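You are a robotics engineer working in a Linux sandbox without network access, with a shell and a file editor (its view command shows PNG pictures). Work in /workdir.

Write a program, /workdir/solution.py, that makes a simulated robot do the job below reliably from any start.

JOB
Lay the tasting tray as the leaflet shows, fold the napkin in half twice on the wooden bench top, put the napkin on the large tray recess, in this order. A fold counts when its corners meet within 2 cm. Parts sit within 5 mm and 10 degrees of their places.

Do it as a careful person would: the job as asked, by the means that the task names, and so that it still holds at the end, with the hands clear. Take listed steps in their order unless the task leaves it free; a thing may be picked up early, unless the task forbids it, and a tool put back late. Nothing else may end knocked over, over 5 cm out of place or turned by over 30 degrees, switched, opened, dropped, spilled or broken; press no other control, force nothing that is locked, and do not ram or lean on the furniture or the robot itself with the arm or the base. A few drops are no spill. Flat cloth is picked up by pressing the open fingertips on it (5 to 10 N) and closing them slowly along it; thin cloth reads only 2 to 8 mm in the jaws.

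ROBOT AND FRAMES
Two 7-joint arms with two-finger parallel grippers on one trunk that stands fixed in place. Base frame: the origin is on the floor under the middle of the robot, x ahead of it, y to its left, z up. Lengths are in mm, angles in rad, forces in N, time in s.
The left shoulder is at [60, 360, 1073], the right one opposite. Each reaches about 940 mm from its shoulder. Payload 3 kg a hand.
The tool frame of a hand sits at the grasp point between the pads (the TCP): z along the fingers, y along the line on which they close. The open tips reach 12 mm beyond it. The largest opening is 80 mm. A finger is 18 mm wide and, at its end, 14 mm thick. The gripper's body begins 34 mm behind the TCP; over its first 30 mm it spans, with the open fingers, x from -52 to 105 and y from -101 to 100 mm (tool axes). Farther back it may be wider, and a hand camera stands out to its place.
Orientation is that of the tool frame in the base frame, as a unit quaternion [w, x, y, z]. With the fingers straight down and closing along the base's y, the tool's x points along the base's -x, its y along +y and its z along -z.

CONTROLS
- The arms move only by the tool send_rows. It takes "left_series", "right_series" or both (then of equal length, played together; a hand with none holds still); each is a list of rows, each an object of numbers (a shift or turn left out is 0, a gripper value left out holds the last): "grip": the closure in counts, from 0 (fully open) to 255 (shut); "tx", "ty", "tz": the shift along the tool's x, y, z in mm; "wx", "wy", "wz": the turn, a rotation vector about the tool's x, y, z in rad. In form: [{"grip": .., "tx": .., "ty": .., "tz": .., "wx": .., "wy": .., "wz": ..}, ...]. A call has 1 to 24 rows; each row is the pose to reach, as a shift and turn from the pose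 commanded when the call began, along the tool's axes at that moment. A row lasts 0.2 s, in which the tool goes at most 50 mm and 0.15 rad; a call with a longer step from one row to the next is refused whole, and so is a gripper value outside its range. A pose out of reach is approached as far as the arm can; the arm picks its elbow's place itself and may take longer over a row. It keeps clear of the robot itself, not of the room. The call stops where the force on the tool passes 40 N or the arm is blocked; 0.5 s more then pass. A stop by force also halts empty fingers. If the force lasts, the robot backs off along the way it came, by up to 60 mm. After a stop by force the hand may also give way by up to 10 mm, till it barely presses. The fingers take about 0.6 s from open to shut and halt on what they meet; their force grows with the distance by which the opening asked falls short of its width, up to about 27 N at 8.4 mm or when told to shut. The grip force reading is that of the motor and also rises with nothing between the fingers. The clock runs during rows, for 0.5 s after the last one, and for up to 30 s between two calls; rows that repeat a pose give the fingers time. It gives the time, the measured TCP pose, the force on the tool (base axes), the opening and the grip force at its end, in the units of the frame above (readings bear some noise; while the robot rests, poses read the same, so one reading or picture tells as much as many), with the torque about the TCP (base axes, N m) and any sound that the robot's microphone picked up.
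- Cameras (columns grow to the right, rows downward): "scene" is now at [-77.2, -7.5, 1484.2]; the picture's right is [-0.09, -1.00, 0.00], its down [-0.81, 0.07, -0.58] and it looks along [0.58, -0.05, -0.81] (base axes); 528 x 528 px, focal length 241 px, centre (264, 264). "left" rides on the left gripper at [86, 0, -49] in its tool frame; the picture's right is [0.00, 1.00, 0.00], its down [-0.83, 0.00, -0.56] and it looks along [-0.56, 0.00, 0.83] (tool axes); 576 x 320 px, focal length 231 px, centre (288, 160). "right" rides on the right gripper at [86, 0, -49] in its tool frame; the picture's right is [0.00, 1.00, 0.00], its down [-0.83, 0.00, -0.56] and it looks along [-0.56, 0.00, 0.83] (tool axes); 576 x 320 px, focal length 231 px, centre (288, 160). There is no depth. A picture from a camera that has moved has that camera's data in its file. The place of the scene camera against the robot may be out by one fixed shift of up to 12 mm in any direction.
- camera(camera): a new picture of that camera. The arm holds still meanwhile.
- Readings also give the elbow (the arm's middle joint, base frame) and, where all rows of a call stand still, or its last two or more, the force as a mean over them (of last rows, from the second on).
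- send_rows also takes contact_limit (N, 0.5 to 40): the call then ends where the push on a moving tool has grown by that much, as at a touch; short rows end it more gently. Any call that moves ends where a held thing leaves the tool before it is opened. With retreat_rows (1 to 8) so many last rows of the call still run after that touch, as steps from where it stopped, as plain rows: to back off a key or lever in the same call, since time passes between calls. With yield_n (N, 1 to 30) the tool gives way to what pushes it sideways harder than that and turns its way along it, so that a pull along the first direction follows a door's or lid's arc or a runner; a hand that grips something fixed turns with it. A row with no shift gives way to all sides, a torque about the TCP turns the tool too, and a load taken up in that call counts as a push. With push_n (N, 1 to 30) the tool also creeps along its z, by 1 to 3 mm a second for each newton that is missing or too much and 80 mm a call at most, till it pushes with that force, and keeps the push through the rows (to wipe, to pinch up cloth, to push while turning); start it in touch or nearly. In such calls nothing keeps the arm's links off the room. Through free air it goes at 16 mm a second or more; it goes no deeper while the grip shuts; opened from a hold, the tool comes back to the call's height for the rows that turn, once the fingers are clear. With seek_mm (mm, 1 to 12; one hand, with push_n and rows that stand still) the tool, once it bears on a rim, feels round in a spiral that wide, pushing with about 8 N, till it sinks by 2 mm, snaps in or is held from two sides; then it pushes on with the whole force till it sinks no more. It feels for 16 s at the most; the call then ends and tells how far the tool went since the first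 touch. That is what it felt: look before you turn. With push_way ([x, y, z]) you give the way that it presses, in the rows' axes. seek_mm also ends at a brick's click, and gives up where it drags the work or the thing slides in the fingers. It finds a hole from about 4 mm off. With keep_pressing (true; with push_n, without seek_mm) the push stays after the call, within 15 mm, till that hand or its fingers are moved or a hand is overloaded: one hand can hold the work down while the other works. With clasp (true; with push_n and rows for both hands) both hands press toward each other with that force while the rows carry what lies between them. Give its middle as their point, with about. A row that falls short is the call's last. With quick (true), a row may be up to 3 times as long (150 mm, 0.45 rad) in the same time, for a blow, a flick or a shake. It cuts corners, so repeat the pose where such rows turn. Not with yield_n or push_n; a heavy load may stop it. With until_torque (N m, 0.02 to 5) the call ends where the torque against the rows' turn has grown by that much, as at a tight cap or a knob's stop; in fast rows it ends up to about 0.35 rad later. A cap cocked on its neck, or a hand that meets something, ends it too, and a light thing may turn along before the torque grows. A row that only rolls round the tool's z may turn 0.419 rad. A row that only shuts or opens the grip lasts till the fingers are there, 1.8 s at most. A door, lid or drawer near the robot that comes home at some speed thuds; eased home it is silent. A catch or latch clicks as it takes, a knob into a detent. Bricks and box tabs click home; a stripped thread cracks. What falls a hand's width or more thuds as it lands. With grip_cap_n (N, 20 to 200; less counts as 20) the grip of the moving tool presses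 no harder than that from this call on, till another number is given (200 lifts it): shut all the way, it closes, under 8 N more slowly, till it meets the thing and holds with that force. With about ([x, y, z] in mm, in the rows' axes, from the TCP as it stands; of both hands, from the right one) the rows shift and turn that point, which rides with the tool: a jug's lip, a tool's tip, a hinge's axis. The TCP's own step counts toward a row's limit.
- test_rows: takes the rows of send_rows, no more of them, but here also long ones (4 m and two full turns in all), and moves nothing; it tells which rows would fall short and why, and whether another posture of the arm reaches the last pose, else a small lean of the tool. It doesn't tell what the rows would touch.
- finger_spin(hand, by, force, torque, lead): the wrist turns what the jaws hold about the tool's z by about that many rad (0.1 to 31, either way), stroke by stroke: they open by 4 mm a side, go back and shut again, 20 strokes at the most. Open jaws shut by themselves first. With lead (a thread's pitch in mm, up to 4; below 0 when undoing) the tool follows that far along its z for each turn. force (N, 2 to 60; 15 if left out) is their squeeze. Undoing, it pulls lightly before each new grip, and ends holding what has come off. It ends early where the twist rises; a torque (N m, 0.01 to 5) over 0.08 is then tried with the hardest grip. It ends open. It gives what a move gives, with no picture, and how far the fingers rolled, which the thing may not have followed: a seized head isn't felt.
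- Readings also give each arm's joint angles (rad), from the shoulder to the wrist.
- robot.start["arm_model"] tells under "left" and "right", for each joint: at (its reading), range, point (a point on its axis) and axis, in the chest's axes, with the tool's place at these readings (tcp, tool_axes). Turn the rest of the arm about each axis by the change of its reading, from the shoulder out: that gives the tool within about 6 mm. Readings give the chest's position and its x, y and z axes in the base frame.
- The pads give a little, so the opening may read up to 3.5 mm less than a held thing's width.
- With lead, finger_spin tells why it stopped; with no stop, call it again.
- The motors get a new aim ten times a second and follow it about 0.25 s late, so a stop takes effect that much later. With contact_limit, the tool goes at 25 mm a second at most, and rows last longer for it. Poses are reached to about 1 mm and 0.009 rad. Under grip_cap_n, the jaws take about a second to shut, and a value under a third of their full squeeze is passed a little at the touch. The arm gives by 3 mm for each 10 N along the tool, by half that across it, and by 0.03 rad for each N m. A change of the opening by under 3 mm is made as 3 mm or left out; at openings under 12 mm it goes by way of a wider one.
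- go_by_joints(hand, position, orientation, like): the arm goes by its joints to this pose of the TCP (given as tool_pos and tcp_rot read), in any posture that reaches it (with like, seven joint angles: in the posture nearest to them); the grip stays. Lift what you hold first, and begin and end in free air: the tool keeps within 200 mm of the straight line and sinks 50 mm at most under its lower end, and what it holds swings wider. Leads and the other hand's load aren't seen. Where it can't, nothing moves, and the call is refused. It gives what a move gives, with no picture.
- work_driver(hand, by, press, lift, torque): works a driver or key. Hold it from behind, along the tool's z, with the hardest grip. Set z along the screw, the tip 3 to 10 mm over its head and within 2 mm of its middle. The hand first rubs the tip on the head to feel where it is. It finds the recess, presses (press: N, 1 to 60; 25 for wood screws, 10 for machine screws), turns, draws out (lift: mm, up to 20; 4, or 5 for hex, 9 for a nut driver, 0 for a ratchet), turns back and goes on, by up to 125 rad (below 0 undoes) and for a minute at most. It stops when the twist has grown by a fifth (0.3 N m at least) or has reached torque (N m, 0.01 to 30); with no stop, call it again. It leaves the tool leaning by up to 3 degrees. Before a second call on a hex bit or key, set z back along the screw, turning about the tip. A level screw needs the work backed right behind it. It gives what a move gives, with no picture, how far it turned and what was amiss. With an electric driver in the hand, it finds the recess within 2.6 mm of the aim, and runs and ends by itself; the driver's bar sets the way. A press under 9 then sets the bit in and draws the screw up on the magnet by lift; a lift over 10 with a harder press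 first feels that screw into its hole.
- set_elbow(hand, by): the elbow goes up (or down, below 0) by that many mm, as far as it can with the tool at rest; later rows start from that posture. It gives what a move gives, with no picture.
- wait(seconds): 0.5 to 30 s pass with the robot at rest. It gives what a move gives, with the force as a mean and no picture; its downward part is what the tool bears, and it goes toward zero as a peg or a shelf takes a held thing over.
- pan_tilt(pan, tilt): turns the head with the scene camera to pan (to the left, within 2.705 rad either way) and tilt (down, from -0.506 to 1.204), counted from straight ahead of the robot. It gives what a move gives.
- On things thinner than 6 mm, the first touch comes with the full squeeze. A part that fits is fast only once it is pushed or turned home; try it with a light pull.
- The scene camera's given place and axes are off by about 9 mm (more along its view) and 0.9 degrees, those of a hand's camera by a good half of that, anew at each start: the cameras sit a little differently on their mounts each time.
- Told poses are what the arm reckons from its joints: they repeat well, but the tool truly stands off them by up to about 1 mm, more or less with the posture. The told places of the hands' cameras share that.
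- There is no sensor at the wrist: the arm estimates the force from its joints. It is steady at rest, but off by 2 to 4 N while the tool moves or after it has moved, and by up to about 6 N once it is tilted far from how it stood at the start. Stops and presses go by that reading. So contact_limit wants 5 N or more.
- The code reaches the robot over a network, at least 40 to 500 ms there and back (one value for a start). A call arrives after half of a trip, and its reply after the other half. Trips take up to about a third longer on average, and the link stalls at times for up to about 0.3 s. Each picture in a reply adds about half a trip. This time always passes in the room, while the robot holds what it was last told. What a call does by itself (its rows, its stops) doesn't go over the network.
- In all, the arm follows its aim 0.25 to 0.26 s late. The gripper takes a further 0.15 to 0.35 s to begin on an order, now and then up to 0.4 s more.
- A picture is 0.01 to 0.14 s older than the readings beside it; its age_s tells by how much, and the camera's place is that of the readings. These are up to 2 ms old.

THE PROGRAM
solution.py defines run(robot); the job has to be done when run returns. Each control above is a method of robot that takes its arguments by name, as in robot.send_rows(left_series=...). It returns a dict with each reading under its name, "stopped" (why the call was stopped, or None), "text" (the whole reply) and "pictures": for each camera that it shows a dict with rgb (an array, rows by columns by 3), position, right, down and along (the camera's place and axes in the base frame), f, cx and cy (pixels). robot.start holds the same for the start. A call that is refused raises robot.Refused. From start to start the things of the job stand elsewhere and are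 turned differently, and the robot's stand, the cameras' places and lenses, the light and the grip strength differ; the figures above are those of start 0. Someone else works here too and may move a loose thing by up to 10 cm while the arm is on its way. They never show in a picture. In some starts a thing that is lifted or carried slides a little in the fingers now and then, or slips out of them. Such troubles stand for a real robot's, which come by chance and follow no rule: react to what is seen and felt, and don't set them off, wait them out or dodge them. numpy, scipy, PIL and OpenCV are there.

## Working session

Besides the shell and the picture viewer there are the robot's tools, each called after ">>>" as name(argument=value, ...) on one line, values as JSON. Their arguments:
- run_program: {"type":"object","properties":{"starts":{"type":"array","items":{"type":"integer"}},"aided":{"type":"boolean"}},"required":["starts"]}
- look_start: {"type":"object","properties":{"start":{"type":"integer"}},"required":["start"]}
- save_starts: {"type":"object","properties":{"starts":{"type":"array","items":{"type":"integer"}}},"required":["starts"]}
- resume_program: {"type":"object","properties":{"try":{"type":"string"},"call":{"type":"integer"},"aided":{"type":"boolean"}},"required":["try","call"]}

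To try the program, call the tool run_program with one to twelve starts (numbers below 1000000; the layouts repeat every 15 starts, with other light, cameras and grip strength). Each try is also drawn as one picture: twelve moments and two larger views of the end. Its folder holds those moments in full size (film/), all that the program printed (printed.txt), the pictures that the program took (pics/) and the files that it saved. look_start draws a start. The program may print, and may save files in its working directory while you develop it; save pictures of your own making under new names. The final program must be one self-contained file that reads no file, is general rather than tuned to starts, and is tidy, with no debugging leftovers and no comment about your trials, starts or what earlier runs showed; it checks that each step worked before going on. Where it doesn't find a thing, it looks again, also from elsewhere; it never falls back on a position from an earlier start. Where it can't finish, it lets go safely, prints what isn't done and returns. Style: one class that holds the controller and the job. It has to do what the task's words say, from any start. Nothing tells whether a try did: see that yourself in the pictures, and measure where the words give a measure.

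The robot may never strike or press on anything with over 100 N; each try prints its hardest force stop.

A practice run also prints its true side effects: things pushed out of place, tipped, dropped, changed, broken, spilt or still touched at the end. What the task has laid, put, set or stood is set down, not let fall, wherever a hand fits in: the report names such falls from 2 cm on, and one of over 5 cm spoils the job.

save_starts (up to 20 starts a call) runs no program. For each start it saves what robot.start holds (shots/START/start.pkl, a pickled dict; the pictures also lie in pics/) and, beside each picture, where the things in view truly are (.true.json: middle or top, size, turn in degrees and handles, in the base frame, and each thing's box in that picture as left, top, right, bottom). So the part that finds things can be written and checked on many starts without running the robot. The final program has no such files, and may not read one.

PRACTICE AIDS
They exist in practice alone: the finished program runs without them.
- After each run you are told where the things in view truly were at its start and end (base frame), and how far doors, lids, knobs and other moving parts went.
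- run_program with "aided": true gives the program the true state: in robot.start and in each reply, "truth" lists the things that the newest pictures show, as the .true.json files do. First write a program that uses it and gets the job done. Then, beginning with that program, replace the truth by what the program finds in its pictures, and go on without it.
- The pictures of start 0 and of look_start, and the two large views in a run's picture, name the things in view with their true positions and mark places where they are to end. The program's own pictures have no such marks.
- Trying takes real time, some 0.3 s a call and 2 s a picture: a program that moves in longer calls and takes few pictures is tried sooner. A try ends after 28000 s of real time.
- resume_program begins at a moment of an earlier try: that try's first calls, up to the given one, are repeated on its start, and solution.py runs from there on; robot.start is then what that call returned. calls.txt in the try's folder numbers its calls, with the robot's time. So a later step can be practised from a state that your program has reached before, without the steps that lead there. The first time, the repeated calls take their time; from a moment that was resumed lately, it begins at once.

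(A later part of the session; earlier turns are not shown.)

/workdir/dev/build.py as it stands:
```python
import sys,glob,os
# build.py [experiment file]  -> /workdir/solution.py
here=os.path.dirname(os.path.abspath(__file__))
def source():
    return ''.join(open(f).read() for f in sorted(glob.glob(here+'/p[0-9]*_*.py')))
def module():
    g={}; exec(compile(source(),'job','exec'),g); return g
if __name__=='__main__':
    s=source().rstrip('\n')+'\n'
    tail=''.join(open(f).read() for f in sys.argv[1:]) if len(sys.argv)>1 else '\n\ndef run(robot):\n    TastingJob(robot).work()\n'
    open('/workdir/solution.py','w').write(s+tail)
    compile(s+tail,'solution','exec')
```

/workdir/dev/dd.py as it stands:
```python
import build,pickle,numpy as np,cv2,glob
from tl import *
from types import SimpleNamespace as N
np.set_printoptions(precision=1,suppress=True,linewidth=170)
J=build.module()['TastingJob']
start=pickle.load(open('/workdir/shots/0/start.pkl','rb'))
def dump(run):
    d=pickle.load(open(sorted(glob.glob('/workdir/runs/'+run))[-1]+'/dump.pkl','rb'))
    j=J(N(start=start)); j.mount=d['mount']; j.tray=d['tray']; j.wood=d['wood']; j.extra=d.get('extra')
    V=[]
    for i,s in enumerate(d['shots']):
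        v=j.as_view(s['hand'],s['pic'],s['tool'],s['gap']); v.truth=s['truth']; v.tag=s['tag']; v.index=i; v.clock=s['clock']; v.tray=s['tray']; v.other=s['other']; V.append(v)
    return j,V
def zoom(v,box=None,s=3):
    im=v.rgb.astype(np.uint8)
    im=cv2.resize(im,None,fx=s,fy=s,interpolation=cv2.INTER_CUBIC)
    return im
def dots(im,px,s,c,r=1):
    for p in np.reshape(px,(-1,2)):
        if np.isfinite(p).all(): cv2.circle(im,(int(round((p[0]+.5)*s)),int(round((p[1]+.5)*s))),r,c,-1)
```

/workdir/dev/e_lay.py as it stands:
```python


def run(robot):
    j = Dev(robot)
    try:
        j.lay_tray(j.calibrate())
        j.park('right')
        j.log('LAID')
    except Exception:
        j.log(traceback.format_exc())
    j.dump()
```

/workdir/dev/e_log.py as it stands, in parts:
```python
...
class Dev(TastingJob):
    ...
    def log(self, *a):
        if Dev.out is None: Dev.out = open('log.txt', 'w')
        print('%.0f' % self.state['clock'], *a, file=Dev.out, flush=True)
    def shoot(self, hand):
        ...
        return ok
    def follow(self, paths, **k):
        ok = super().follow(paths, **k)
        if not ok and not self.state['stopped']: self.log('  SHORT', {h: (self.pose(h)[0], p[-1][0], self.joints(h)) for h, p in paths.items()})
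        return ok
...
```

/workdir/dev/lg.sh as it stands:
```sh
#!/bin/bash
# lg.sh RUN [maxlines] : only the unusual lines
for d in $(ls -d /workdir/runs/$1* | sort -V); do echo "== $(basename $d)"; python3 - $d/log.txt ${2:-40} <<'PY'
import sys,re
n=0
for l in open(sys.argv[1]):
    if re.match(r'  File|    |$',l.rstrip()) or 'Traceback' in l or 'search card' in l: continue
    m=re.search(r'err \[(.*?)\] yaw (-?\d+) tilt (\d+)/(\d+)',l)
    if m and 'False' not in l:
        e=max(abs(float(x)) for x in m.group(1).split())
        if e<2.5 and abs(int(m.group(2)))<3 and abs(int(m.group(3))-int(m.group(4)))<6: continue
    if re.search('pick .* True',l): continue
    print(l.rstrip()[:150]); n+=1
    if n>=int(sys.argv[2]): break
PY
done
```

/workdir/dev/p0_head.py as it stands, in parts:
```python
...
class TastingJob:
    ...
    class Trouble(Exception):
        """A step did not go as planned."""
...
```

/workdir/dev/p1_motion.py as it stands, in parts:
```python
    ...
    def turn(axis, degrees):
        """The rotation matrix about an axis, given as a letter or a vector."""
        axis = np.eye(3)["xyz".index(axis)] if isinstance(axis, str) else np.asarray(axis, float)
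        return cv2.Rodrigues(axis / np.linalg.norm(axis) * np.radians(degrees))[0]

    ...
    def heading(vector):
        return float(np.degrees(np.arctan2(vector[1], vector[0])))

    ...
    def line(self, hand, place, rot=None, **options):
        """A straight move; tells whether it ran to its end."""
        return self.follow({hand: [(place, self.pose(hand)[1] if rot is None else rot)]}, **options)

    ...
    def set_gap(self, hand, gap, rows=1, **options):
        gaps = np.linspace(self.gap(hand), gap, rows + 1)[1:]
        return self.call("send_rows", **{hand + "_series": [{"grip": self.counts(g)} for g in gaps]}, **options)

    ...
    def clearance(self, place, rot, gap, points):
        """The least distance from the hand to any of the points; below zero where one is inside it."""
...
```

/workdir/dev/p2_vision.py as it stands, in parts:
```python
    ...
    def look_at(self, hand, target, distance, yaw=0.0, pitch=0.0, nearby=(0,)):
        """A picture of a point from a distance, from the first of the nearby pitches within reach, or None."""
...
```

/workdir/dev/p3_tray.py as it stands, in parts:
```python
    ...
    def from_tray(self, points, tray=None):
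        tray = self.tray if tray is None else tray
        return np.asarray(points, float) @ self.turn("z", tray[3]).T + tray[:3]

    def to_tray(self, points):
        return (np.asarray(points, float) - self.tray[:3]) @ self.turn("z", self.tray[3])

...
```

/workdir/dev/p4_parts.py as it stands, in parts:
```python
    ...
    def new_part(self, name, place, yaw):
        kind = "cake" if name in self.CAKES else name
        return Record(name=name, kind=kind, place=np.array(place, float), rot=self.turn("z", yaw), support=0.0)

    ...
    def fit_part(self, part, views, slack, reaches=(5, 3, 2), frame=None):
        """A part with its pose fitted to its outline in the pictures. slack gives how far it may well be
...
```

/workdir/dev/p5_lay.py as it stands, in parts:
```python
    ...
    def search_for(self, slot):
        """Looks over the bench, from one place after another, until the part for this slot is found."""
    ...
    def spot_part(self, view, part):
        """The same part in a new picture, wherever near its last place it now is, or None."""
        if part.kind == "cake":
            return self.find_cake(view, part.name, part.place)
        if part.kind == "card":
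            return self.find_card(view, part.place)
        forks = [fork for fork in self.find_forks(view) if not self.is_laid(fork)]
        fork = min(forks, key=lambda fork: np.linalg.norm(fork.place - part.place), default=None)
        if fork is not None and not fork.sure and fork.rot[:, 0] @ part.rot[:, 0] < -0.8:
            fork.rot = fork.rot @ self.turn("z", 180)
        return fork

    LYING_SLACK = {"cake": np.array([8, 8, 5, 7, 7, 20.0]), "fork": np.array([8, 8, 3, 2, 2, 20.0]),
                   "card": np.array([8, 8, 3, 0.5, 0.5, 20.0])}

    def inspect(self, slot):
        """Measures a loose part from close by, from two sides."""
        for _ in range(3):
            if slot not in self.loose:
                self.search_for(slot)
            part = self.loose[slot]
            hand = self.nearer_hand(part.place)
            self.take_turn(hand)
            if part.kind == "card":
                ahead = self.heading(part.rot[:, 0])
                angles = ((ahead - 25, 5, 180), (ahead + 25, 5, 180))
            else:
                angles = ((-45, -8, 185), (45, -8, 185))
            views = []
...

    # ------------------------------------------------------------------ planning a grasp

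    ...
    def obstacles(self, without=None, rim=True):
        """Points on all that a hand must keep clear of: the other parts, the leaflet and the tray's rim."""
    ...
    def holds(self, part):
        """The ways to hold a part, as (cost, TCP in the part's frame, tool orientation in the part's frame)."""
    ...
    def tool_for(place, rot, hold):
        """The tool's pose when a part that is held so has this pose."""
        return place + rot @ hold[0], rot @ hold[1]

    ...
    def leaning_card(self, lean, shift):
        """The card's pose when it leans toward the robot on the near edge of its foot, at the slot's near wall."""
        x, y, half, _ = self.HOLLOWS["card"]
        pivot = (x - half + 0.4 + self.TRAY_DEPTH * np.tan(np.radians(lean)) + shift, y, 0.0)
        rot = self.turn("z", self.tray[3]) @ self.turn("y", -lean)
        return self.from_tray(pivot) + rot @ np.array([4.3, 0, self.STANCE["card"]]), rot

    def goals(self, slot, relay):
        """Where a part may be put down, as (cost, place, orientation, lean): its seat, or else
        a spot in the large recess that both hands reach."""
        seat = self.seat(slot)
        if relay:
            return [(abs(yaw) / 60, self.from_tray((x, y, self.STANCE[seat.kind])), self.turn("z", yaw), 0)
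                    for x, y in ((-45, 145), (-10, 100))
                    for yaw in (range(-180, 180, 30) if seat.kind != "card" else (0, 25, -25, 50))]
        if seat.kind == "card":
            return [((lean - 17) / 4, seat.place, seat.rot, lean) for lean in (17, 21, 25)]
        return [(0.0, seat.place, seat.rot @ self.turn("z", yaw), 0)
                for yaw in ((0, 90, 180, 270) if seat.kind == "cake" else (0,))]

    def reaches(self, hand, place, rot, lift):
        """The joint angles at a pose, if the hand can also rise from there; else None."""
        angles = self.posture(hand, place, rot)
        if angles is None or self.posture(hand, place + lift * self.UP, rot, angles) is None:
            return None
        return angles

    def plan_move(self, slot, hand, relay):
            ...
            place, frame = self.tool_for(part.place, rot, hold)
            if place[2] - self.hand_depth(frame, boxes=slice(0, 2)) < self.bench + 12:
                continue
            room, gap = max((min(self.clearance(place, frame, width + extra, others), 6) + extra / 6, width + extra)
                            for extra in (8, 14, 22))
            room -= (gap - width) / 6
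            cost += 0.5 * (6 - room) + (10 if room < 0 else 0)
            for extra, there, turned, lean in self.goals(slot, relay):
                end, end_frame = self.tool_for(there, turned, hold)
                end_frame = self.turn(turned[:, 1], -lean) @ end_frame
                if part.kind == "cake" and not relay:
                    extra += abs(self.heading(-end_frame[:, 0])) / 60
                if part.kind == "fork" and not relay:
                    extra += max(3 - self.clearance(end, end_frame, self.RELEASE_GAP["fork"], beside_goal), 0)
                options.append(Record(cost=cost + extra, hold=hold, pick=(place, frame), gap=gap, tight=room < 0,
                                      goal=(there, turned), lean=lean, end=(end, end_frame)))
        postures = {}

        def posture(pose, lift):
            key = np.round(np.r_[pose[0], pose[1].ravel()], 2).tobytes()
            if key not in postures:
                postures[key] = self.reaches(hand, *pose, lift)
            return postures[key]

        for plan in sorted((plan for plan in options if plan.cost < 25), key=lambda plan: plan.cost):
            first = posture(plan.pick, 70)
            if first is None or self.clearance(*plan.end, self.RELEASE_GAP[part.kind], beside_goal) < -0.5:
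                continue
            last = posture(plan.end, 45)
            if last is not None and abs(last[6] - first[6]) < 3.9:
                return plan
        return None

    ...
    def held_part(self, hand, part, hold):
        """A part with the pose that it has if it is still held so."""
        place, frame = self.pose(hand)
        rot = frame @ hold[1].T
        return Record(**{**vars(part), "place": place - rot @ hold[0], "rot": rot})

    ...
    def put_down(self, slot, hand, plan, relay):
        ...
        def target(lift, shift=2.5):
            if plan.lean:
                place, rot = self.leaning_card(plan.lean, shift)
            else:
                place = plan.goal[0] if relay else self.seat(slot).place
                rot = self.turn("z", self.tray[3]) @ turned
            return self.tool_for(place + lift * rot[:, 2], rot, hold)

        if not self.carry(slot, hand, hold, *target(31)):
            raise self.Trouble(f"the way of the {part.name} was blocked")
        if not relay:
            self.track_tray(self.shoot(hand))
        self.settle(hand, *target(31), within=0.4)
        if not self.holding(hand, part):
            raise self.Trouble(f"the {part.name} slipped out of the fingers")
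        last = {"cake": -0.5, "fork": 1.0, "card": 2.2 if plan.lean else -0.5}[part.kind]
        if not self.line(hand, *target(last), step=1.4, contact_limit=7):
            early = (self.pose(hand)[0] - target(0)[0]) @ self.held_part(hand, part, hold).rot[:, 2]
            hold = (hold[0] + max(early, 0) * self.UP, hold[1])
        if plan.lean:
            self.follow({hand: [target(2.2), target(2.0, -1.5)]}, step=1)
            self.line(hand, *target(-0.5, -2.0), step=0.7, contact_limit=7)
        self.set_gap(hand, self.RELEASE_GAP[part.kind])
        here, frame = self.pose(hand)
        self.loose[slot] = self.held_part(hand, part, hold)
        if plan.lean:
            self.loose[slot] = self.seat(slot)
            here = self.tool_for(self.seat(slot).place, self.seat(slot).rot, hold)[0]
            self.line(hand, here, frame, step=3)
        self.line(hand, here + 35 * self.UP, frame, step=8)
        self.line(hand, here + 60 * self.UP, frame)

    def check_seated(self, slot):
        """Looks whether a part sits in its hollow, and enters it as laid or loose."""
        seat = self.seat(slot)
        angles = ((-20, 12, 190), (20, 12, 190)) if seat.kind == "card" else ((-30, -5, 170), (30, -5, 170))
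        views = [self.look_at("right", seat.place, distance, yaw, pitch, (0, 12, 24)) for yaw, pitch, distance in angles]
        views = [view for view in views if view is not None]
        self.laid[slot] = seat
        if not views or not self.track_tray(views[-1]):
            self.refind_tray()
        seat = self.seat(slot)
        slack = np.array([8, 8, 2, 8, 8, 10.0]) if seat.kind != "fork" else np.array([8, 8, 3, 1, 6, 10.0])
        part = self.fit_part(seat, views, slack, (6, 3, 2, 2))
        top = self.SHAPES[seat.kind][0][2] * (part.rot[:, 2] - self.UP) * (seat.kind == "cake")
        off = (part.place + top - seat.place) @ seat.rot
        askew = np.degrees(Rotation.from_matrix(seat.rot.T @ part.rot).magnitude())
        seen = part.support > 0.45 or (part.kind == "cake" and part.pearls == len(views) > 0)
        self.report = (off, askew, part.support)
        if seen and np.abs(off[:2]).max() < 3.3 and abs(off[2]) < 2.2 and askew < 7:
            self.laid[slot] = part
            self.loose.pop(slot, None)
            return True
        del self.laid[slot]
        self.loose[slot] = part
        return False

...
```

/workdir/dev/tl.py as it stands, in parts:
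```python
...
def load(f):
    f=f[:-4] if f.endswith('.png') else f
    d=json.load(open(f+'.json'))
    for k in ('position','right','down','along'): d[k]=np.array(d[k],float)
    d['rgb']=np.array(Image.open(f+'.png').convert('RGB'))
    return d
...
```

>>> run_program(starts=[0,1,2,4,5,13], aided=true)

```text
start 0: the program ran to its end; ended at 463 s after 295 calls; force stops 0; side effects: none; picture: runs/009_start0/film.png
truly, at the start (base frame, mm): tasting tray middle [801.0, -197.0, 747.0], turned -90.0 degrees; flavour card middle [612.0, 190.0, 773.0], turned -82.0 degrees; iced petit four middle [612.0, -121.0, 763.0], turned -117.0 degrees; iced petit four middle [702.0, 166.0, 758.0], turned -60.0 degrees; iced petit four middle [611.0, -215.0, 763.0], turned 45.0 degrees; iced petit four middle [672.0, 90.0, 761.0], turned -90.0 degrees; cake fork middle [572.0, -366.0, 746.0], turned 0.0 degrees; cake fork middle [639.0, -364.0, 746.0], turned 15.0 degrees; napkin middle [824.0, 244.0, 758.0], its own corners [[816.0, 341.0, 741.0], [766.0, 268.0, 741.0], [832.0, 112.0, 741.0], [938.0, 290.0, 741.0]], 35% lying open; wooden bench top top [874.0, 370.0, 740.0], turned -90.0 degrees; large tray recess top [802.0, -95.0, 749.0], turned -90.0 degrees; clothes peg middle [642.0, 395.0, 748.0], turned -10.0 degrees; sample plate middle [635.0, -83.0, 743.0], turned -90.0 degrees
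truly, at the end (base frame, mm): tasting tray middle [801.0, -197.0, 747.0], turned -90.0 degrees; flavour card middle [879.0, -297.0, 782.0], turned -90.0 degrees; iced petit four middle [813.0, -241.0, 766.0], turned -180.0 degrees; iced petit four middle [812.0, -307.0, 767.0], turned 0.0 degrees; iced petit four middle [743.0, -240.0, 766.0], turned 0.0 degrees; iced petit four middle [743.0, -306.0, 766.0], turned 0.0 degrees; cake fork middle [777.0, -356.0, 755.0], turned -90.0 degrees; cake fork middle [776.0, -390.0, 755.0], turned -90.0 degrees; napkin middle [824.0, 244.0, 758.0], its own corners [[816.0, 341.0, 741.0], [766.0, 268.0, 741.0], [832.0, 112.0, 741.0], [938.0, 290.0, 741.0]], 35% lying open; wooden bench top top [874.0, 370.0, 740.0], turned -90.0 degrees; large tray recess top [801.0, -95.0, 749.0], turned -90.0 degrees; clothes peg middle [642.0, 395.0, 748.0], turned -10.0 degrees

start 1: the program ran to its end; ended at 736 s after 380 calls; force stops 0; side effects: none; picture: runs/009_start1/film.png
truly, at the start (base frame, mm): tasting tray middle [841.0, -161.0, 747.0], turned -91.0 degrees; flavour card middle [689.0, 194.0, 773.0], turned -77.0 degrees; iced petit four middle [628.0, -146.0, 763.0], turned 91.0 degrees; iced petit four middle [603.0, 19.0, 761.0], turned -89.0 degrees; iced petit four middle [671.0, -231.0, 763.0], turned 85.0 degrees; iced petit four middle [628.0, -49.0, 763.0], turned 78.0 degrees; cake fork middle [594.0, -339.0, 746.0], turned 163.0 degrees; cake fork middle [692.0, -365.0, 746.0], turned 1.0 degrees; napkin middle [769.0, 231.0, 757.0], its own corners [[746.0, 321.0, 742.0], [732.0, 242.0, 749.0], [831.0, 117.0, 741.0], [781.0, 278.0, 761.0]], 25% lying open; wooden bench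 top top [874.0, 370.0, 740.0], turned -90.0 degrees; large tray recess top [843.0, -59.0, 749.0], turned -91.0 degrees; clothes peg middle [642.0, 395.0, 748.0], turned -10.0 degrees; sample plate middle [654.0, -90.0, 743.0], turned -91.0 degrees
truly, at the end (base frame, mm): tasting tray middle [841.0, -161.0, 747.0], turned -91.0 degrees; flavour card middle [800.0, -15.0, 782.0], turned -65.0 degrees; iced petit four middle [853.0, -204.0, 766.0], turned 89.0 degrees; iced petit four middle [851.0, -270.0, 767.0], turned 179.0 degrees; iced petit four middle [783.0, -203.0, 766.0], turned -2.0 degrees; iced petit four middle [783.0, -269.0, 766.0], turned 89.0 degrees; cake fork middle [594.0, -339.0, 746.0], turned 163.0 degrees; cake fork middle [692.0, -365.0, 746.0], turned 1.0 degrees; napkin middle [769.0, 231.0, 757.0], its own corners [[746.0, 321.0, 742.0], [732.0, 242.0, 749.0], [831.0, 117.0, 741.0], [781.0, 278.0, 761.0]], 25% lying open; large tray recess top [843.0, -59.0, 749.0], turned -91.0 degrees; sample plate middle [654.0, -90.0, 743.0], turned -92.0 degrees; leaflet middle [1085.0, -53.0, 873.0], turned -90.0 degrees

start 2: the program ran to its end; ended at 540 s after 267 calls; force stops 0; side effects: none; picture: runs/009_start2/film.png
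truly, at the start (base frame, mm): tasting tray middle [805.0, -197.0, 747.0], turned -92.0 degrees; flavour card middle [628.0, 268.0, 773.0], turned -88.0 degrees; iced petit four middle [627.0, 34.0, 763.0], turned 53.0 degrees; iced petit four middle [581.0, -43.0, 762.0], turned 166.0 degrees; iced petit four middle [648.0, -64.0, 763.0], turned -3.0 degrees; iced petit four middle [713.0, 152.0, 757.0], turned 164.0 degrees; cake fork middle [584.0, -343.0, 746.0], turned -7.0 degrees; cake fork middle [638.0, -362.0, 746.0], turned 2.0 degrees; napkin middle [815.0, 249.0, 760.0], its own corners [[804.0, 341.0, 742.0], [786.0, 246.0, 741.0], [837.0, 108.0, 741.0], [889.0, 300.0, 741.0]], 25% lying open; wooden bench top top [874.0, 370.0, 740.0], turned -90.0 degrees; large tray recess top [809.0, -95.0, 749.0], turned -92.0 degrees; clothes peg middle [642.0, 395.0, 748.0], turned -10.0 degrees; sample plate middle [626.0, -105.0, 743.0], turned -92.0 degrees
truly, at the end (base frame, mm): tasting tray middle [805.0, -197.0, 747.0], turned -92.0 degrees; flavour card middle [880.0, -300.0, 782.0], turned -92.0 degrees; iced petit four middle [815.0, -241.0, 766.0], turned -2.0 degrees; iced petit four middle [814.0, -307.0, 767.0], turned 88.0 degrees; iced petit four middle [746.0, -238.0, 766.0], turned 178.0 degrees; iced petit four middle [744.0, -304.0, 766.0], turned 88.0 degrees; cake fork middle [776.0, -354.0, 755.0], turned -92.0 degrees; cake fork middle [775.0, -390.0, 755.0], turned -94.0 degrees; napkin middle [815.0, 249.0, 760.0], its own corners [[804.0, 341.0, 742.0], [786.0, 246.0, 741.0], [837.0, 108.0, 741.0], [889.0, 300.0, 741.0]], 25% lying open; wooden bench top top [874.0, 370.0, 740.0], turned -90.0 degrees; large tray recess top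 [809.0, -95.0, 749.0], turned -92.0 degrees; clothes peg middle [642.0, 395.0, 748.0], turned -10.0 degrees

start 4: the program ran to its end; ended at 476 s after 254 calls; force stops 0; side effects: none; picture: runs/009_start4/film.png
truly, at the start (base frame, mm): tasting tray middle [800.0, -234.0, 747.0], turned -87.0 degrees; flavour card middle [593.0, 83.0, 773.0], turned -107.0 degrees; iced petit four middle [627.0, -184.0, 763.0], turned -86.0 degrees; iced petit four middle [728.0, 38.0, 758.0], turned -138.0 degrees; iced petit four middle [600.0, -265.0, 763.0], turned -76.0 degrees; iced petit four middle [575.0, -31.0, 761.0], turned -74.0 degrees; cake fork middle [597.0, -411.0, 746.0], turned 11.0 degrees; cake fork middle [645.0, -391.0, 746.0], turned 6.0 degrees; napkin middle [822.0, 156.0, 758.0], its own corners [[801.0, 248.0, 741.0], [767.0, 168.0, 741.0], [824.0, -15.0, 741.0], [858.0, 207.0, 743.0]], 31% lying open; wooden bench top top [874.0, 320.0, 740.0], turned -90.0 degrees; large tray recess top [794.0, -133.0, 749.0], turned -87.0 degrees; sample plate middle [627.0, -145.0, 743.0], turned -90.0 degrees; clothes peg middle [642.0, 345.0, 748.0], turned -10.0 degrees
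truly, at the end (base frame, mm): tasting tray middle [800.0, -235.0, 747.0], turned -87.0 degrees; flavour card middle [916.0, -327.0, 755.0], turned -86.0 degrees; iced petit four middle [814.0, -277.0, 766.0], turned 3.0 degrees; iced petit four middle [818.0, -342.0, 767.0], turned 3.0 degrees; iced petit four middle [745.0, -280.0, 766.0], turned 94.0 degrees; iced petit four middle [748.0, -346.0, 766.0], turned -177.0 degrees; cake fork middle [597.0, -411.0, 746.0], turned 11.0 degrees; cake fork middle [645.0, -391.0, 746.0], turned 6.0 degrees; napkin middle [822.0, 156.0, 758.0], its own corners [[801.0, 248.0, 741.0], [767.0, 168.0, 741.0], [824.0, -15.0, 741.0], [858.0, 207.0, 743.0]], 31% lying open; wooden bench top top [874.0, 320.0, 740.0], turned -90.0 degrees; large tray recess top [794.0, -133.0, 749.0], turned -87.0 degrees; clothes peg middle [642.0, 345.0, 748.0], turned -10.0 degrees

start 5: the program ran to its end; ended at 430 s after 273 calls; force stops 0; side effects: none; picture: runs/009_start5/film.png
truly, at the start (base frame, mm): tasting tray middle [815.0, -287.0, 747.0], turned -87.0 degrees; flavour card middle [618.0, 69.0, 773.0], turned -102.0 degrees; iced petit four middle [654.0, -252.0, 763.0], turned 78.0 degrees; iced petit four middle [626.0, -328.0, 764.0], turned -173.0 degrees; iced petit four middle [673.0, 92.0, 757.0], turned 168.0 degrees; iced petit four middle [585.0, -136.0, 762.0], turned -9.0 degrees; cake fork middle [563.0, -325.0, 746.0], turned 177.0 degrees; cake fork middle [659.0, -440.0, 746.0], turned 4.0 degrees; napkin middle [812.0, 108.0, 758.0], its own corners [[796.0, 202.0, 742.0], [768.0, 112.0, 741.0], [843.0, -27.0, 741.0], [853.0, 147.0, 745.0]], 27% lying open; wooden bench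 top top [874.0, 270.0, 740.0], turned -90.0 degrees; large tray recess top [811.0, -185.0, 749.0], turned -87.0 degrees; clothes peg middle [642.0, 295.0, 748.0], turned -10.0 degrees
truly, at the end (base frame, mm): tasting tray middle [815.0, -288.0, 747.0], turned -87.0 degrees; flavour card middle [931.0, -381.0, 755.0], turned -87.0 degrees; iced petit four middle [830.0, -330.0, 766.0], turned -177.0 degrees; iced petit four middle [834.0, -396.0, 767.0], turned 3.0 degrees; iced petit four middle [760.0, -334.0, 769.0], turned 3.0 degrees; iced petit four middle [764.0, -401.0, 766.0], turned -87.0 degrees; cake fork middle [563.0, -325.0, 746.0], turned 177.0 degrees; cake fork middle [659.0, -440.0, 746.0], turned 4.0 degrees; napkin middle [812.0, 108.0, 758.0], its own corners [[796.0, 202.0, 742.0], [768.0, 112.0, 741.0], [843.0, -27.0, 741.0], [853.0, 147.0, 745.0]], 27% lying open; wooden bench top top [874.0, 270.0, 740.0], turned -90.0 degrees; large tray recess top [810.0, -186.0, 749.0], turned -87.0 degrees; sample plate middle [627.0, -195.0, 743.0], turned -90.0 degrees; clothes peg middle [642.0, 295.0, 748.0], turned -10.0 degrees

start 13: the program ran to its end; ended at 347 s after 221 calls; force stops 0; side effects: none; picture: runs/009_start13/film.png
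truly, at the start (base frame, mm): tasting tray middle [823.0, -244.0, 747.0], turned -87.0 degrees; flavour card middle [622.0, 136.0, 773.0], turned -87.0 degrees; iced petit four middle [598.0, -51.0, 763.0], turned 70.0 degrees; iced petit four middle [684.0, 110.0, 758.0], turned -48.0 degrees; iced petit four middle [650.0, -261.0, 763.0], turned 79.0 degrees; iced petit four middle [647.0, -119.0, 763.0], turned -26.0 degrees; cake fork middle [560.0, -189.0, 746.0], turned 180.0 degrees; cake fork middle [610.0, -376.0, 746.0], turned 153.0 degrees; napkin middle [808.0, 211.0, 757.0], its own corners [[813.0, 298.0, 742.0], [771.0, 222.0, 741.0], [844.0, 76.0, 741.0], [897.0, 252.0, 741.0]], 26% lying open; wooden bench top top [874.0, 320.0, 740.0], turned -90.0 degrees; large tray recess top [817.0, -142.0, 749.0], turned -87.0 degrees; sample plate middle [627.0, -145.0, 743.0], turned -90.0 degrees; clothes peg middle [642.0, 345.0, 748.0], turned -10.0 degrees
truly, at the end (base frame, mm): tasting tray middle [823.0, -244.0, 747.0], turned -87.0 degrees; flavour card middle [931.0, -338.0, 756.0], turned -90.0 degrees; iced petit four middle [838.0, -286.0, 766.0], turned -176.0 degrees; iced petit four middle [842.0, -352.0, 767.0], turned -176.0 degrees; iced petit four middle [767.0, -290.0, 766.0], turned -176.0 degrees; iced petit four middle [772.0, -356.0, 766.0], turned -176.0 degrees; cake fork middle [560.0, -189.0, 746.0], turned 180.0 degrees; cake fork middle [610.0, -376.0, 746.0], turned 153.0 degrees; napkin middle [808.0, 211.0, 757.0], its own corners [[813.0, 298.0, 742.0], [771.0, 222.0, 741.0], [844.0, 76.0, 741.0], [897.0, 252.0, 741.0]], 26% lying open; wooden bench top top [874.0, 320.0, 740.0], turned -90.0 degrees; large tray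 recess top [817.0, -142.0, 749.0], turned -87.0 degrees; leaflet middle [1064.0, -175.0, 873.0], turned -91.0 degrees; sample plate middle [627.0, -145.0, 743.0], turned -90.0 degrees; clothes peg middle [642.0, 345.0, 748.0], turned -10.0 degrees
```

```bash
cd /workdir/dev; ./lg.sh 009
```

```text
== 009_start0
286   carried raspberry True 39.8 err [-0.8  0.5  7.1] yaw -0 tilt 1/0
295   STOP row 9 (right hand): F changed by as muc z [(780.6, [-1.6, 0.5, -0.4])]
349   STOP row 21 (right hand): F changed by as mu z [(800.4, [-1.0, 2.1, 2.1])]
463 LAID
== 009_start1
264   STOP row 4 (right hand): the held thing left the tool; the comma z [(802.1, [-0.5, -0.5, -0.8])]
264   carried lemon False 28.6 err [14.7  4.1 32.8] yaw -3 tilt 15/0
264 TROUBLE the way of the lemon was blocked
433   carried card True 1.6 err [ 2.2 -5.3 29.4] yaw -0 tilt 0/0
439   STOP row 5 (left hand): F changed by as much z [(827.0, [1.7, -1.0, -0.7])]
<run_path>.TastingJob.Trouble: the card does not sit in its place
== 009_start2
539 LAID
== 009_start4
83   STOP row 10 (right hand): the held thing left the tool; the comm z [(802.9, [-0.3, 0.0, 0.1])]
83   carried lemon False 25.7 err [24.4 -6.4 28.9] yaw -11 tilt 10/0
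83 TROUBLE the way of the lemon was blocked
211   carried raspberry True 39.1 err [-0.   0.4 12.7] yaw 0 tilt 1/0
221   STOP row 6 (right hand): F changed by as muc z [(785.7, [-1.4, 0.4, 0.2])]
366 inspect card [591.7  84.1 779.9] 0.88 err [-1.2  1.1  2.5] yaw -1 tilt 0/2
410   STOP row 21 (right hand): F changed by as mu z [(800.6, [-0.9, 0.4, 0.7])]
429 seated card False [-7.4 -0.  -0.2] 3.1 0.21 err [-39.9  -3.2  27. ] yaw -2 tilt 100/3
<run_path>.TastingJob.Trouble: the card is not in sight
== 009_start5
116   STOP row 12 (right hand): F changed by as mu z [(793.1, [-1.0, -0.8, 3.8])]
117 pick raspberry right False cost 0.0 [0. 0. 6.] pitch 0 lean 0 gap 64.0 0.0
235 inspect pistachio [677.   92.5 752. ] 0.43 err [ 4.   0.5 -5. ] yaw -1 tilt 0/10
246 pick pistachio right False cost 3.0 [0. 0. 6.] pitch -24 lean 0 gap 79.9 0.1
259 inspect pistachio [676.7  92.8 751.9] 0.49 err [ 3.7  0.8 -5.1] yaw -1 tilt 0/9
270 pick pistachio right False cost 3.5 [0. 0. 6.] pitch -16 lean 0 gap 79.9 0.0
283 inspect pistachio [676.4  91.6 753.5] 0.53 err [ 3.4 -0.4 -3.5] yaw -2 tilt 0/9
315   carried pistachio True 38.4 err [ 0.2 -0.3 -2.8] yaw -0 tilt 9/0
378   STOP row 21 (right hand): F changed by as mu z [(799.8, [-0.4, -0.9, 0.9])]
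394 seated card False [-8.4  0.3 -0.4] 2.0 0.44 err [-40.   -3.6  27.2] yaw 1 tilt 100/2
<run_path>.TastingJob.Trouble: the card could not be measured
== 009_start13
209 inspect raspberry [683.5 110.2 755.5] 0.87 err [-0.5  0.2 -2.5] yaw -0 tilt 0/4
309   STOP row 21 (right hand): F changed by as mu z [(799.0, [-0.5, 0.9, 1.9])]
326 seated card False [ 4.4 -0.6  0.1] 5.7 0.43 err [-19.2   0.6  25.7] yaw 2 tilt 95/5
<run_path>.TastingJob.Trouble: the card could not be measured
```

```bash
cd /workdir/dev; grep 'pistachio' ../runs/009_start5/log.txt | tail -3; grep -h 'seated' ../runs/009_*/log.txt | grep -v card | awk '{$1="";print}' | cut -c9-100 | sort | head -30; grep 'card' ../runs/009_start1/log.txt | head -8;  python3 - <<'EOF'
from dd import *
j,V=dump('009_start1')
j.laid=pickle.load(open('/workdir/runs/009_start1/dump.pkl','rb'))['laid']
j.loose['card']=p=j.new_part('card',(800,-15,786.5),25)
seat=j.seat('card'); ob=j.obstacles('card',False)
for c,*h in j.holds(p):
    if abs(h[1][2,0])>0.2: continue
    pose=j.tool_for(p.place,p.rot,h); out=[]
    for lean in (17,21,25):
        e,f=j.tool_for(seat.place,seat.rot,h); f=j.turn(seat.rot[:,1],-lean)@f
        e2=j.tool_for(*j.leaning_card(lean,0),h)[0]
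        out.append((round(j.clearance(e,f,14,ob),1),j.reaches('right',e,f,45) is not None,j.reaches('right',e2,f,45) is not None))
    print(h[0][2],'%.0f %.0f'%(j.heading(-h[1][:,0]),np.degrees(np.arcsin(h[1][2,0]))),j.reaches('right',*pose,70) is not None,out)
EOF
```

```text
305 pick pistachio right True cost 3.0 [-0.  -0.4  6.1] pitch -24 lean 0 gap 38.4 17.1
315   carried pistachio True 38.4 err [ 0.2 -0.3 -2.8] yaw -0 tilt 9/0
332 seated pistachio True [-1.  -0.5  1.5] 6.7 0.79 err [ 1.6 -1.1 -1. ] yaw -0 tilt 7/7
chocolate True [ 0.1 -0. -0.5] 1.0 0.64 err [-0.3 1. -1.3] yaw -0 tilt 0/1
chocolate True [ 0.2 -0.3 0.2] 1.4 0.71 err [-0.8 0.3 -0.2] yaw -0 tilt 0/1
chocolate True [ 1. -0.6 0.3] 0.9 0.88 err [ 0.4 -0.9 0.7] yaw -0 tilt 0/1
chocolate True [ 1. -0.6 0.7] 0.5 0.79 err [-1.1 -0.6 0. ] yaw 0 tilt 0/0
chocolate True [ 1.4 0.3 -0.2] 0.9 0.66 err [-0.1 0. -0.6] yaw -1 tilt 0/1
chocolate True [-0.5 0.7 0.3] 1.1 0.74 err [-0.3 0.7 0.2] yaw 1 tilt 0/1
inner fork True [-0.4 -0.2 -0.3] 0.1 0.86 err [ 0.1 0.1 -0.8] yaw -0 tilt 0/0
inner fork True [-0.9 -0.1 0.5] 1.5 0.85 err [-0.8 0.4 -0.7] yaw 1 tilt 0/1
lemon True [ 0.2 -0.4 0.5] 0.8 0.99 err [-0. 0.6 0.1] yaw 0 tilt 0/0
lemon True [ 0.3 -0.7 0.1] 2.0 0.90 err [-0.4 0.9 -0.6] yaw 0 tilt 0/2
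lemon True [ 1.1 0.6 -0.1] 1.5 0.96 err [ 0.5 0.3 -0.5] yaw 0 tilt 0/1
lemon True [-0.2 -0.9 1. ] 1.4 0.96 err [-1.2 -0.6 0.3] yaw -0 tilt 0/1
lemon True [-0.2 0.2 0.4] 0.6 0.97 err [-0.9 0.5 0.2] yaw 0 tilt 0/1
lemon True [-0.2 0.2 0.7] 0.9 0.97 err [0.3 0.1 1. ] yaw 0 tilt 0/1
outer fork True [-0.9 -0.1 0.6] 2.2 0.69 err [-0.7 -0.8 -0. ] yaw -0 tilt 0/0
outer fork True [-1. 0.1 -0. ] 0.7 0.76 err [-0. -0. -0.1] yaw -0 tilt 0/1
pistachio True [ 0. -0.5 0.3] 1.1 0.90 err [-0.3 0.3 0.2] yaw 1 tilt 0/1
pistachio True [ 0.2 -0.3 -0.1] 1.7 0.91 err [ 0.4 -0.4 -0.6] yaw 0 tilt 0/2
pistachio True [ 0.9 -0.1 -0.1] 2.3 0.90 err [-0. -0.1 -0.4] yaw 0 tilt 0/2
pistachio True [-0. -0.7 0.5] 1.3 0.88 err [-1.7 -0.4 -0.2] yaw 0 tilt 0/1
pistachio True [-0.6 0.3 0. ] 1.3 0.91 err [-0.1 1.5 -0.7] yaw 0 tilt 0/1
pistachio True [-1. -0.5 1.5] 6.7 0.79 err [ 1.6 -1.1 -1. ] yaw -0 tilt 7/7
raspberry True [ 0.1 -0.2 0.9] 1.3 0.92 err [-0.4 1.8 -0.8] yaw -0 tilt 0/1
raspberry True [ 0.6 -0.3 1.1] 4.4 0.77 err [-0.1 0.2 -0.3] yaw -0 tilt 0/4
raspberry True [ 1.1 -0.4 1.6] 3.7 0.93 err [-0.9 -0. -0.1] yaw -0 tilt 0/4
raspberry True [ 1.4 -0.1 1.5] 1.6 0.91 err [ 0.7 -1.3 0.8] yaw 0 tilt 0/1
raspberry True [-0.5 -0.1 1.8] 1.4 0.90 err [-0.5 -0.1 0.6] yaw 1 tilt 0/1
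raspberry True [-0.8 -0. 1.3] 0.7 0.68 err [-0.2 -0.1 -0.2] yaw -1 tilt 0/1
35 search card
337 inspect card [687.5 194.8 779.4] 0.99 err [-1.4  0.8  2. ] yaw 0 tilt 0/2
361 pick card left True cost 2.4 [-0.   0.3  9.7] pitch -16 lean 0 gap 1.6 23.0
371   carried card True 1.6 err [-0.6 -0.   1.2] yaw -0 tilt 0/0
400 inspect card [800.9 -16.1 787.5] 0.94 err [ 0.  -0.1  1.1] yaw 0 tilt 0/1
428 pick card left True cost 2.4 [ 0.  -0.1 10.2] pitch -16 lean 0 gap 1.6 23.6
433   carried card True 1.6 err [ 2.2 -5.3 29.4] yaw -0 tilt 0/0
455 inspect card [798.1  -9.4 787.6] 0.94 err [ 0.2 -0.3  1.2] yaw -1 tilt 0/1
10.0 90 0 False [(19.3, False, True), (13.0, True, True), (8.8, True, True)]
10.0 90 -8 False [(16.6, False, True), (11.1, True, True), (5.2, True, True)]
10.0 90 8 False [(14.9, False, True), (8.9, False, True), (3.1, True, True)]
10.0 -90 0 False [(19.3, False, True), (13.0, True, True), (8.8, True, True)]
10.0 -90 -8 False [(15.9, False, True), (9.9, False, True), (4.2, True, True)]
10.0 -90 8 False [(16.6, False, True), (11.1, True, True), (5.2, True, True)]
16.0 90 0 False [(24.8, False, True), (18.0, True, True), (12.3, True, True)]
16.0 90 -8 False [(21.8, False, True), (15.7, True, True), (10.5, True, True)]
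16.0 90 8 False [(20.4, False, True), (14.5, False, True), (8.5, True, True)]
16.0 -90 0 False [(24.8, False, True), (18.0, True, True), (12.3, True, True)]
16.0 -90 -8 False [(21.0, False, True), (15.5, False, True), (9.5, True, True)]
16.0 -90 8 False [(21.8, False, True), (15.7, True, True), (10.5, True, True)]
22.0 90 0 False [(30.5, False, True), (23.5, True, True), (17.0, True, True)]
22.0 90 -8 False [(27.3, False, True), (20.7, True, True), (15.3, True, True)]
22.0 90 8 False [(25.6, False, True), (19.7, False, True), (13.9, True, True)]
22.0 -90 0 False [(30.5, False, True), (23.5, True, True), (17.0, True, True)]
22.0 -90 -8 False [(26.2, False, True), (20.2, False, True), (14.9, True, True)]
22.0 -90 8 False [(27.3, False, True), (20.7, True, True), (15.3, True, True)]
```

```bash
cd /workdir/dev; python3 - <<'EOF'
s=open('p5_lay.py').read()
a=s.index('            if part.kind == "card":\n                ahead ='); b=s.index('    # ------------------------------------------------------------------ planning a grasp')
s=s[:a]+'''            if part.kind == "card":
                angles = [(self.heading(part.rot[:, 0]) + yaw, 5) for yaw in (-25, 25, 0)]
            else:
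                angles = ((-45, -8), (45, -8), (-100, -5), (100, -5), (0, -25))
            sightings = []
            for count, (yaw, pitch) in enumerate(angles):
                view = self.look_at(hand, part.place, 182, yaw, pitch, (0, 12, 24))
                seen = None if view is None else self.spot_part(view, part)
                if seen is not None:
                    sightings = (sightings if np.linalg.norm(seen.place - part.place) < 12 else []) + [(seen, view)]
                    part = self.loose[slot] = max(sightings, key=lambda sighting: sighting[0].support)[0]
                if sum(seen.support > 0.65 for seen, _ in sightings) >= 2 or (count >= 2 and not sightings):
                    break
            views = [view for _, view in sorted(sightings, key=lambda sighting: -sighting[0].support)]
            if len(views) >= 2:
                self.loose[slot] = self.fit_part(part, views[:2], self.LYING_SLACK[part.kind])
                return self.loose[slot]
            if not views:
                self.search_for(slot)
        if slot in self.loose and views:
            return self.loose[slot]
        raise self.Trouble(f"the {slot} could not be measured")

'''+s[b:]
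a=s.index('        if relay:\n            return [(abs(yaw) / 60'); b=s.index('        if seat.kind == "card":\n            return [((lean')
s=s[:a]+'''        if relay:
            spots = ((0, 102),) if seat.kind == "fork" else ((-70, 60), (-70, 100), (-70, 140))
            return [(abs(yaw) / 60 + y / 15, self.from_tray((x, y, self.STANCE[seat.kind])), self.turn("z", yaw), 0)
                    for x, y in spots for yaw in (range(-180, 180, 30) if seat.kind != "card" else (0, 25, -25))]
'''+s[b:]
s=s.replace('''                end, end_frame = self.tool_for(there, turned, hold)
                end_frame = self.turn(turned[:, 1], -lean) @ end_frame
''','''                end, end_frame = self.tool_for(*(self.leaning_card(lean, 0) if lean else (there, turned)), hold)
                end = end + (there - self.leaning_card(lean, 0)[0]) / 2 if lean else end
''')
s=s.replace('''                end = end + (there - self.leaning_card(lean, 0)[0]) / 2 if lean else end
''','''                if lean:
                    end = self.tool_for(there, turned, hold)[0]
''').replace('''                end, end_frame = self.tool_for(*(self.leaning_card(lean, 0) if lean else (there, turned)), hold)
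                if lean:
                    end = self.tool_for(there, turned, hold)[0]
''','''                end, end_frame = self.tool_for(there, turned, hold)
                end_frame = self.turn(turned[:, 1], -lean) @ end_frame
''')
s=s.replace("if plan.cost < 25)","if plan.cost < 35)")
a=s.index('        last = {"cake": -0.5'); b=s.index('        self.set_gap(hand, self.RELEASE_GAP[part.kind])\n        here, frame')
s=s[:a]+'''        self.line(hand, *target(1.0 if part.kind == "fork" else -0.5), step=1.3, contact_limit=7)
        here, frame = self.pose(hand)
        upright = self.held_part(hand, part, hold).rot[:, 2]
        hold = (hold[0] + max((here - target(0)[0]) @ upright - 2.5, 0) * self.UP, hold[1])
        if plan.lean:
            # The foot's far edge rests on the slot's far rim: drawn back to the near wall, it drops in.
            here = here + self.turn("z", self.tray[3]) @ [-4.0, 0, 0.3]
            self.line(hand, here, frame, step=0.8)
            self.line(hand, here - 4.5 * upright, frame, step=0.6, contact_limit=7)
'''+s[b:]
s=s.replace("np.abs(off[:2]).max() < 3.3 and abs(off[2]) < 2.2 and askew < 7","np.abs(off[:2]).max() < 3.1 and abs(off[2]) < 2.5 and askew < 5.5")
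open('p5_lay.py','w').write(s)
s=open('e_log.py').read()
s=s.replace('''    def follow(self, paths, **k):''','''    def set_gap(self, hand, gap, rows=1, **k):
        if gap == 14 and 'truth' in self.robot.start:
            self.shoot(hand); t=[t for t in self.last_truth if 'card' in t['name']]
            if t: self.log('  card before release', self.to_tray(t[0]['centre']), t[0]['tilt'], self.to_tray(self.pose(hand)[0]))
        return super().set_gap(hand, gap, rows, **k)
    def follow(self, paths, **k):''')
open('e_log.py','w').write(s)
EOF
python3 build.py e_log.py e_lay.py
```

```text
(no output)
```

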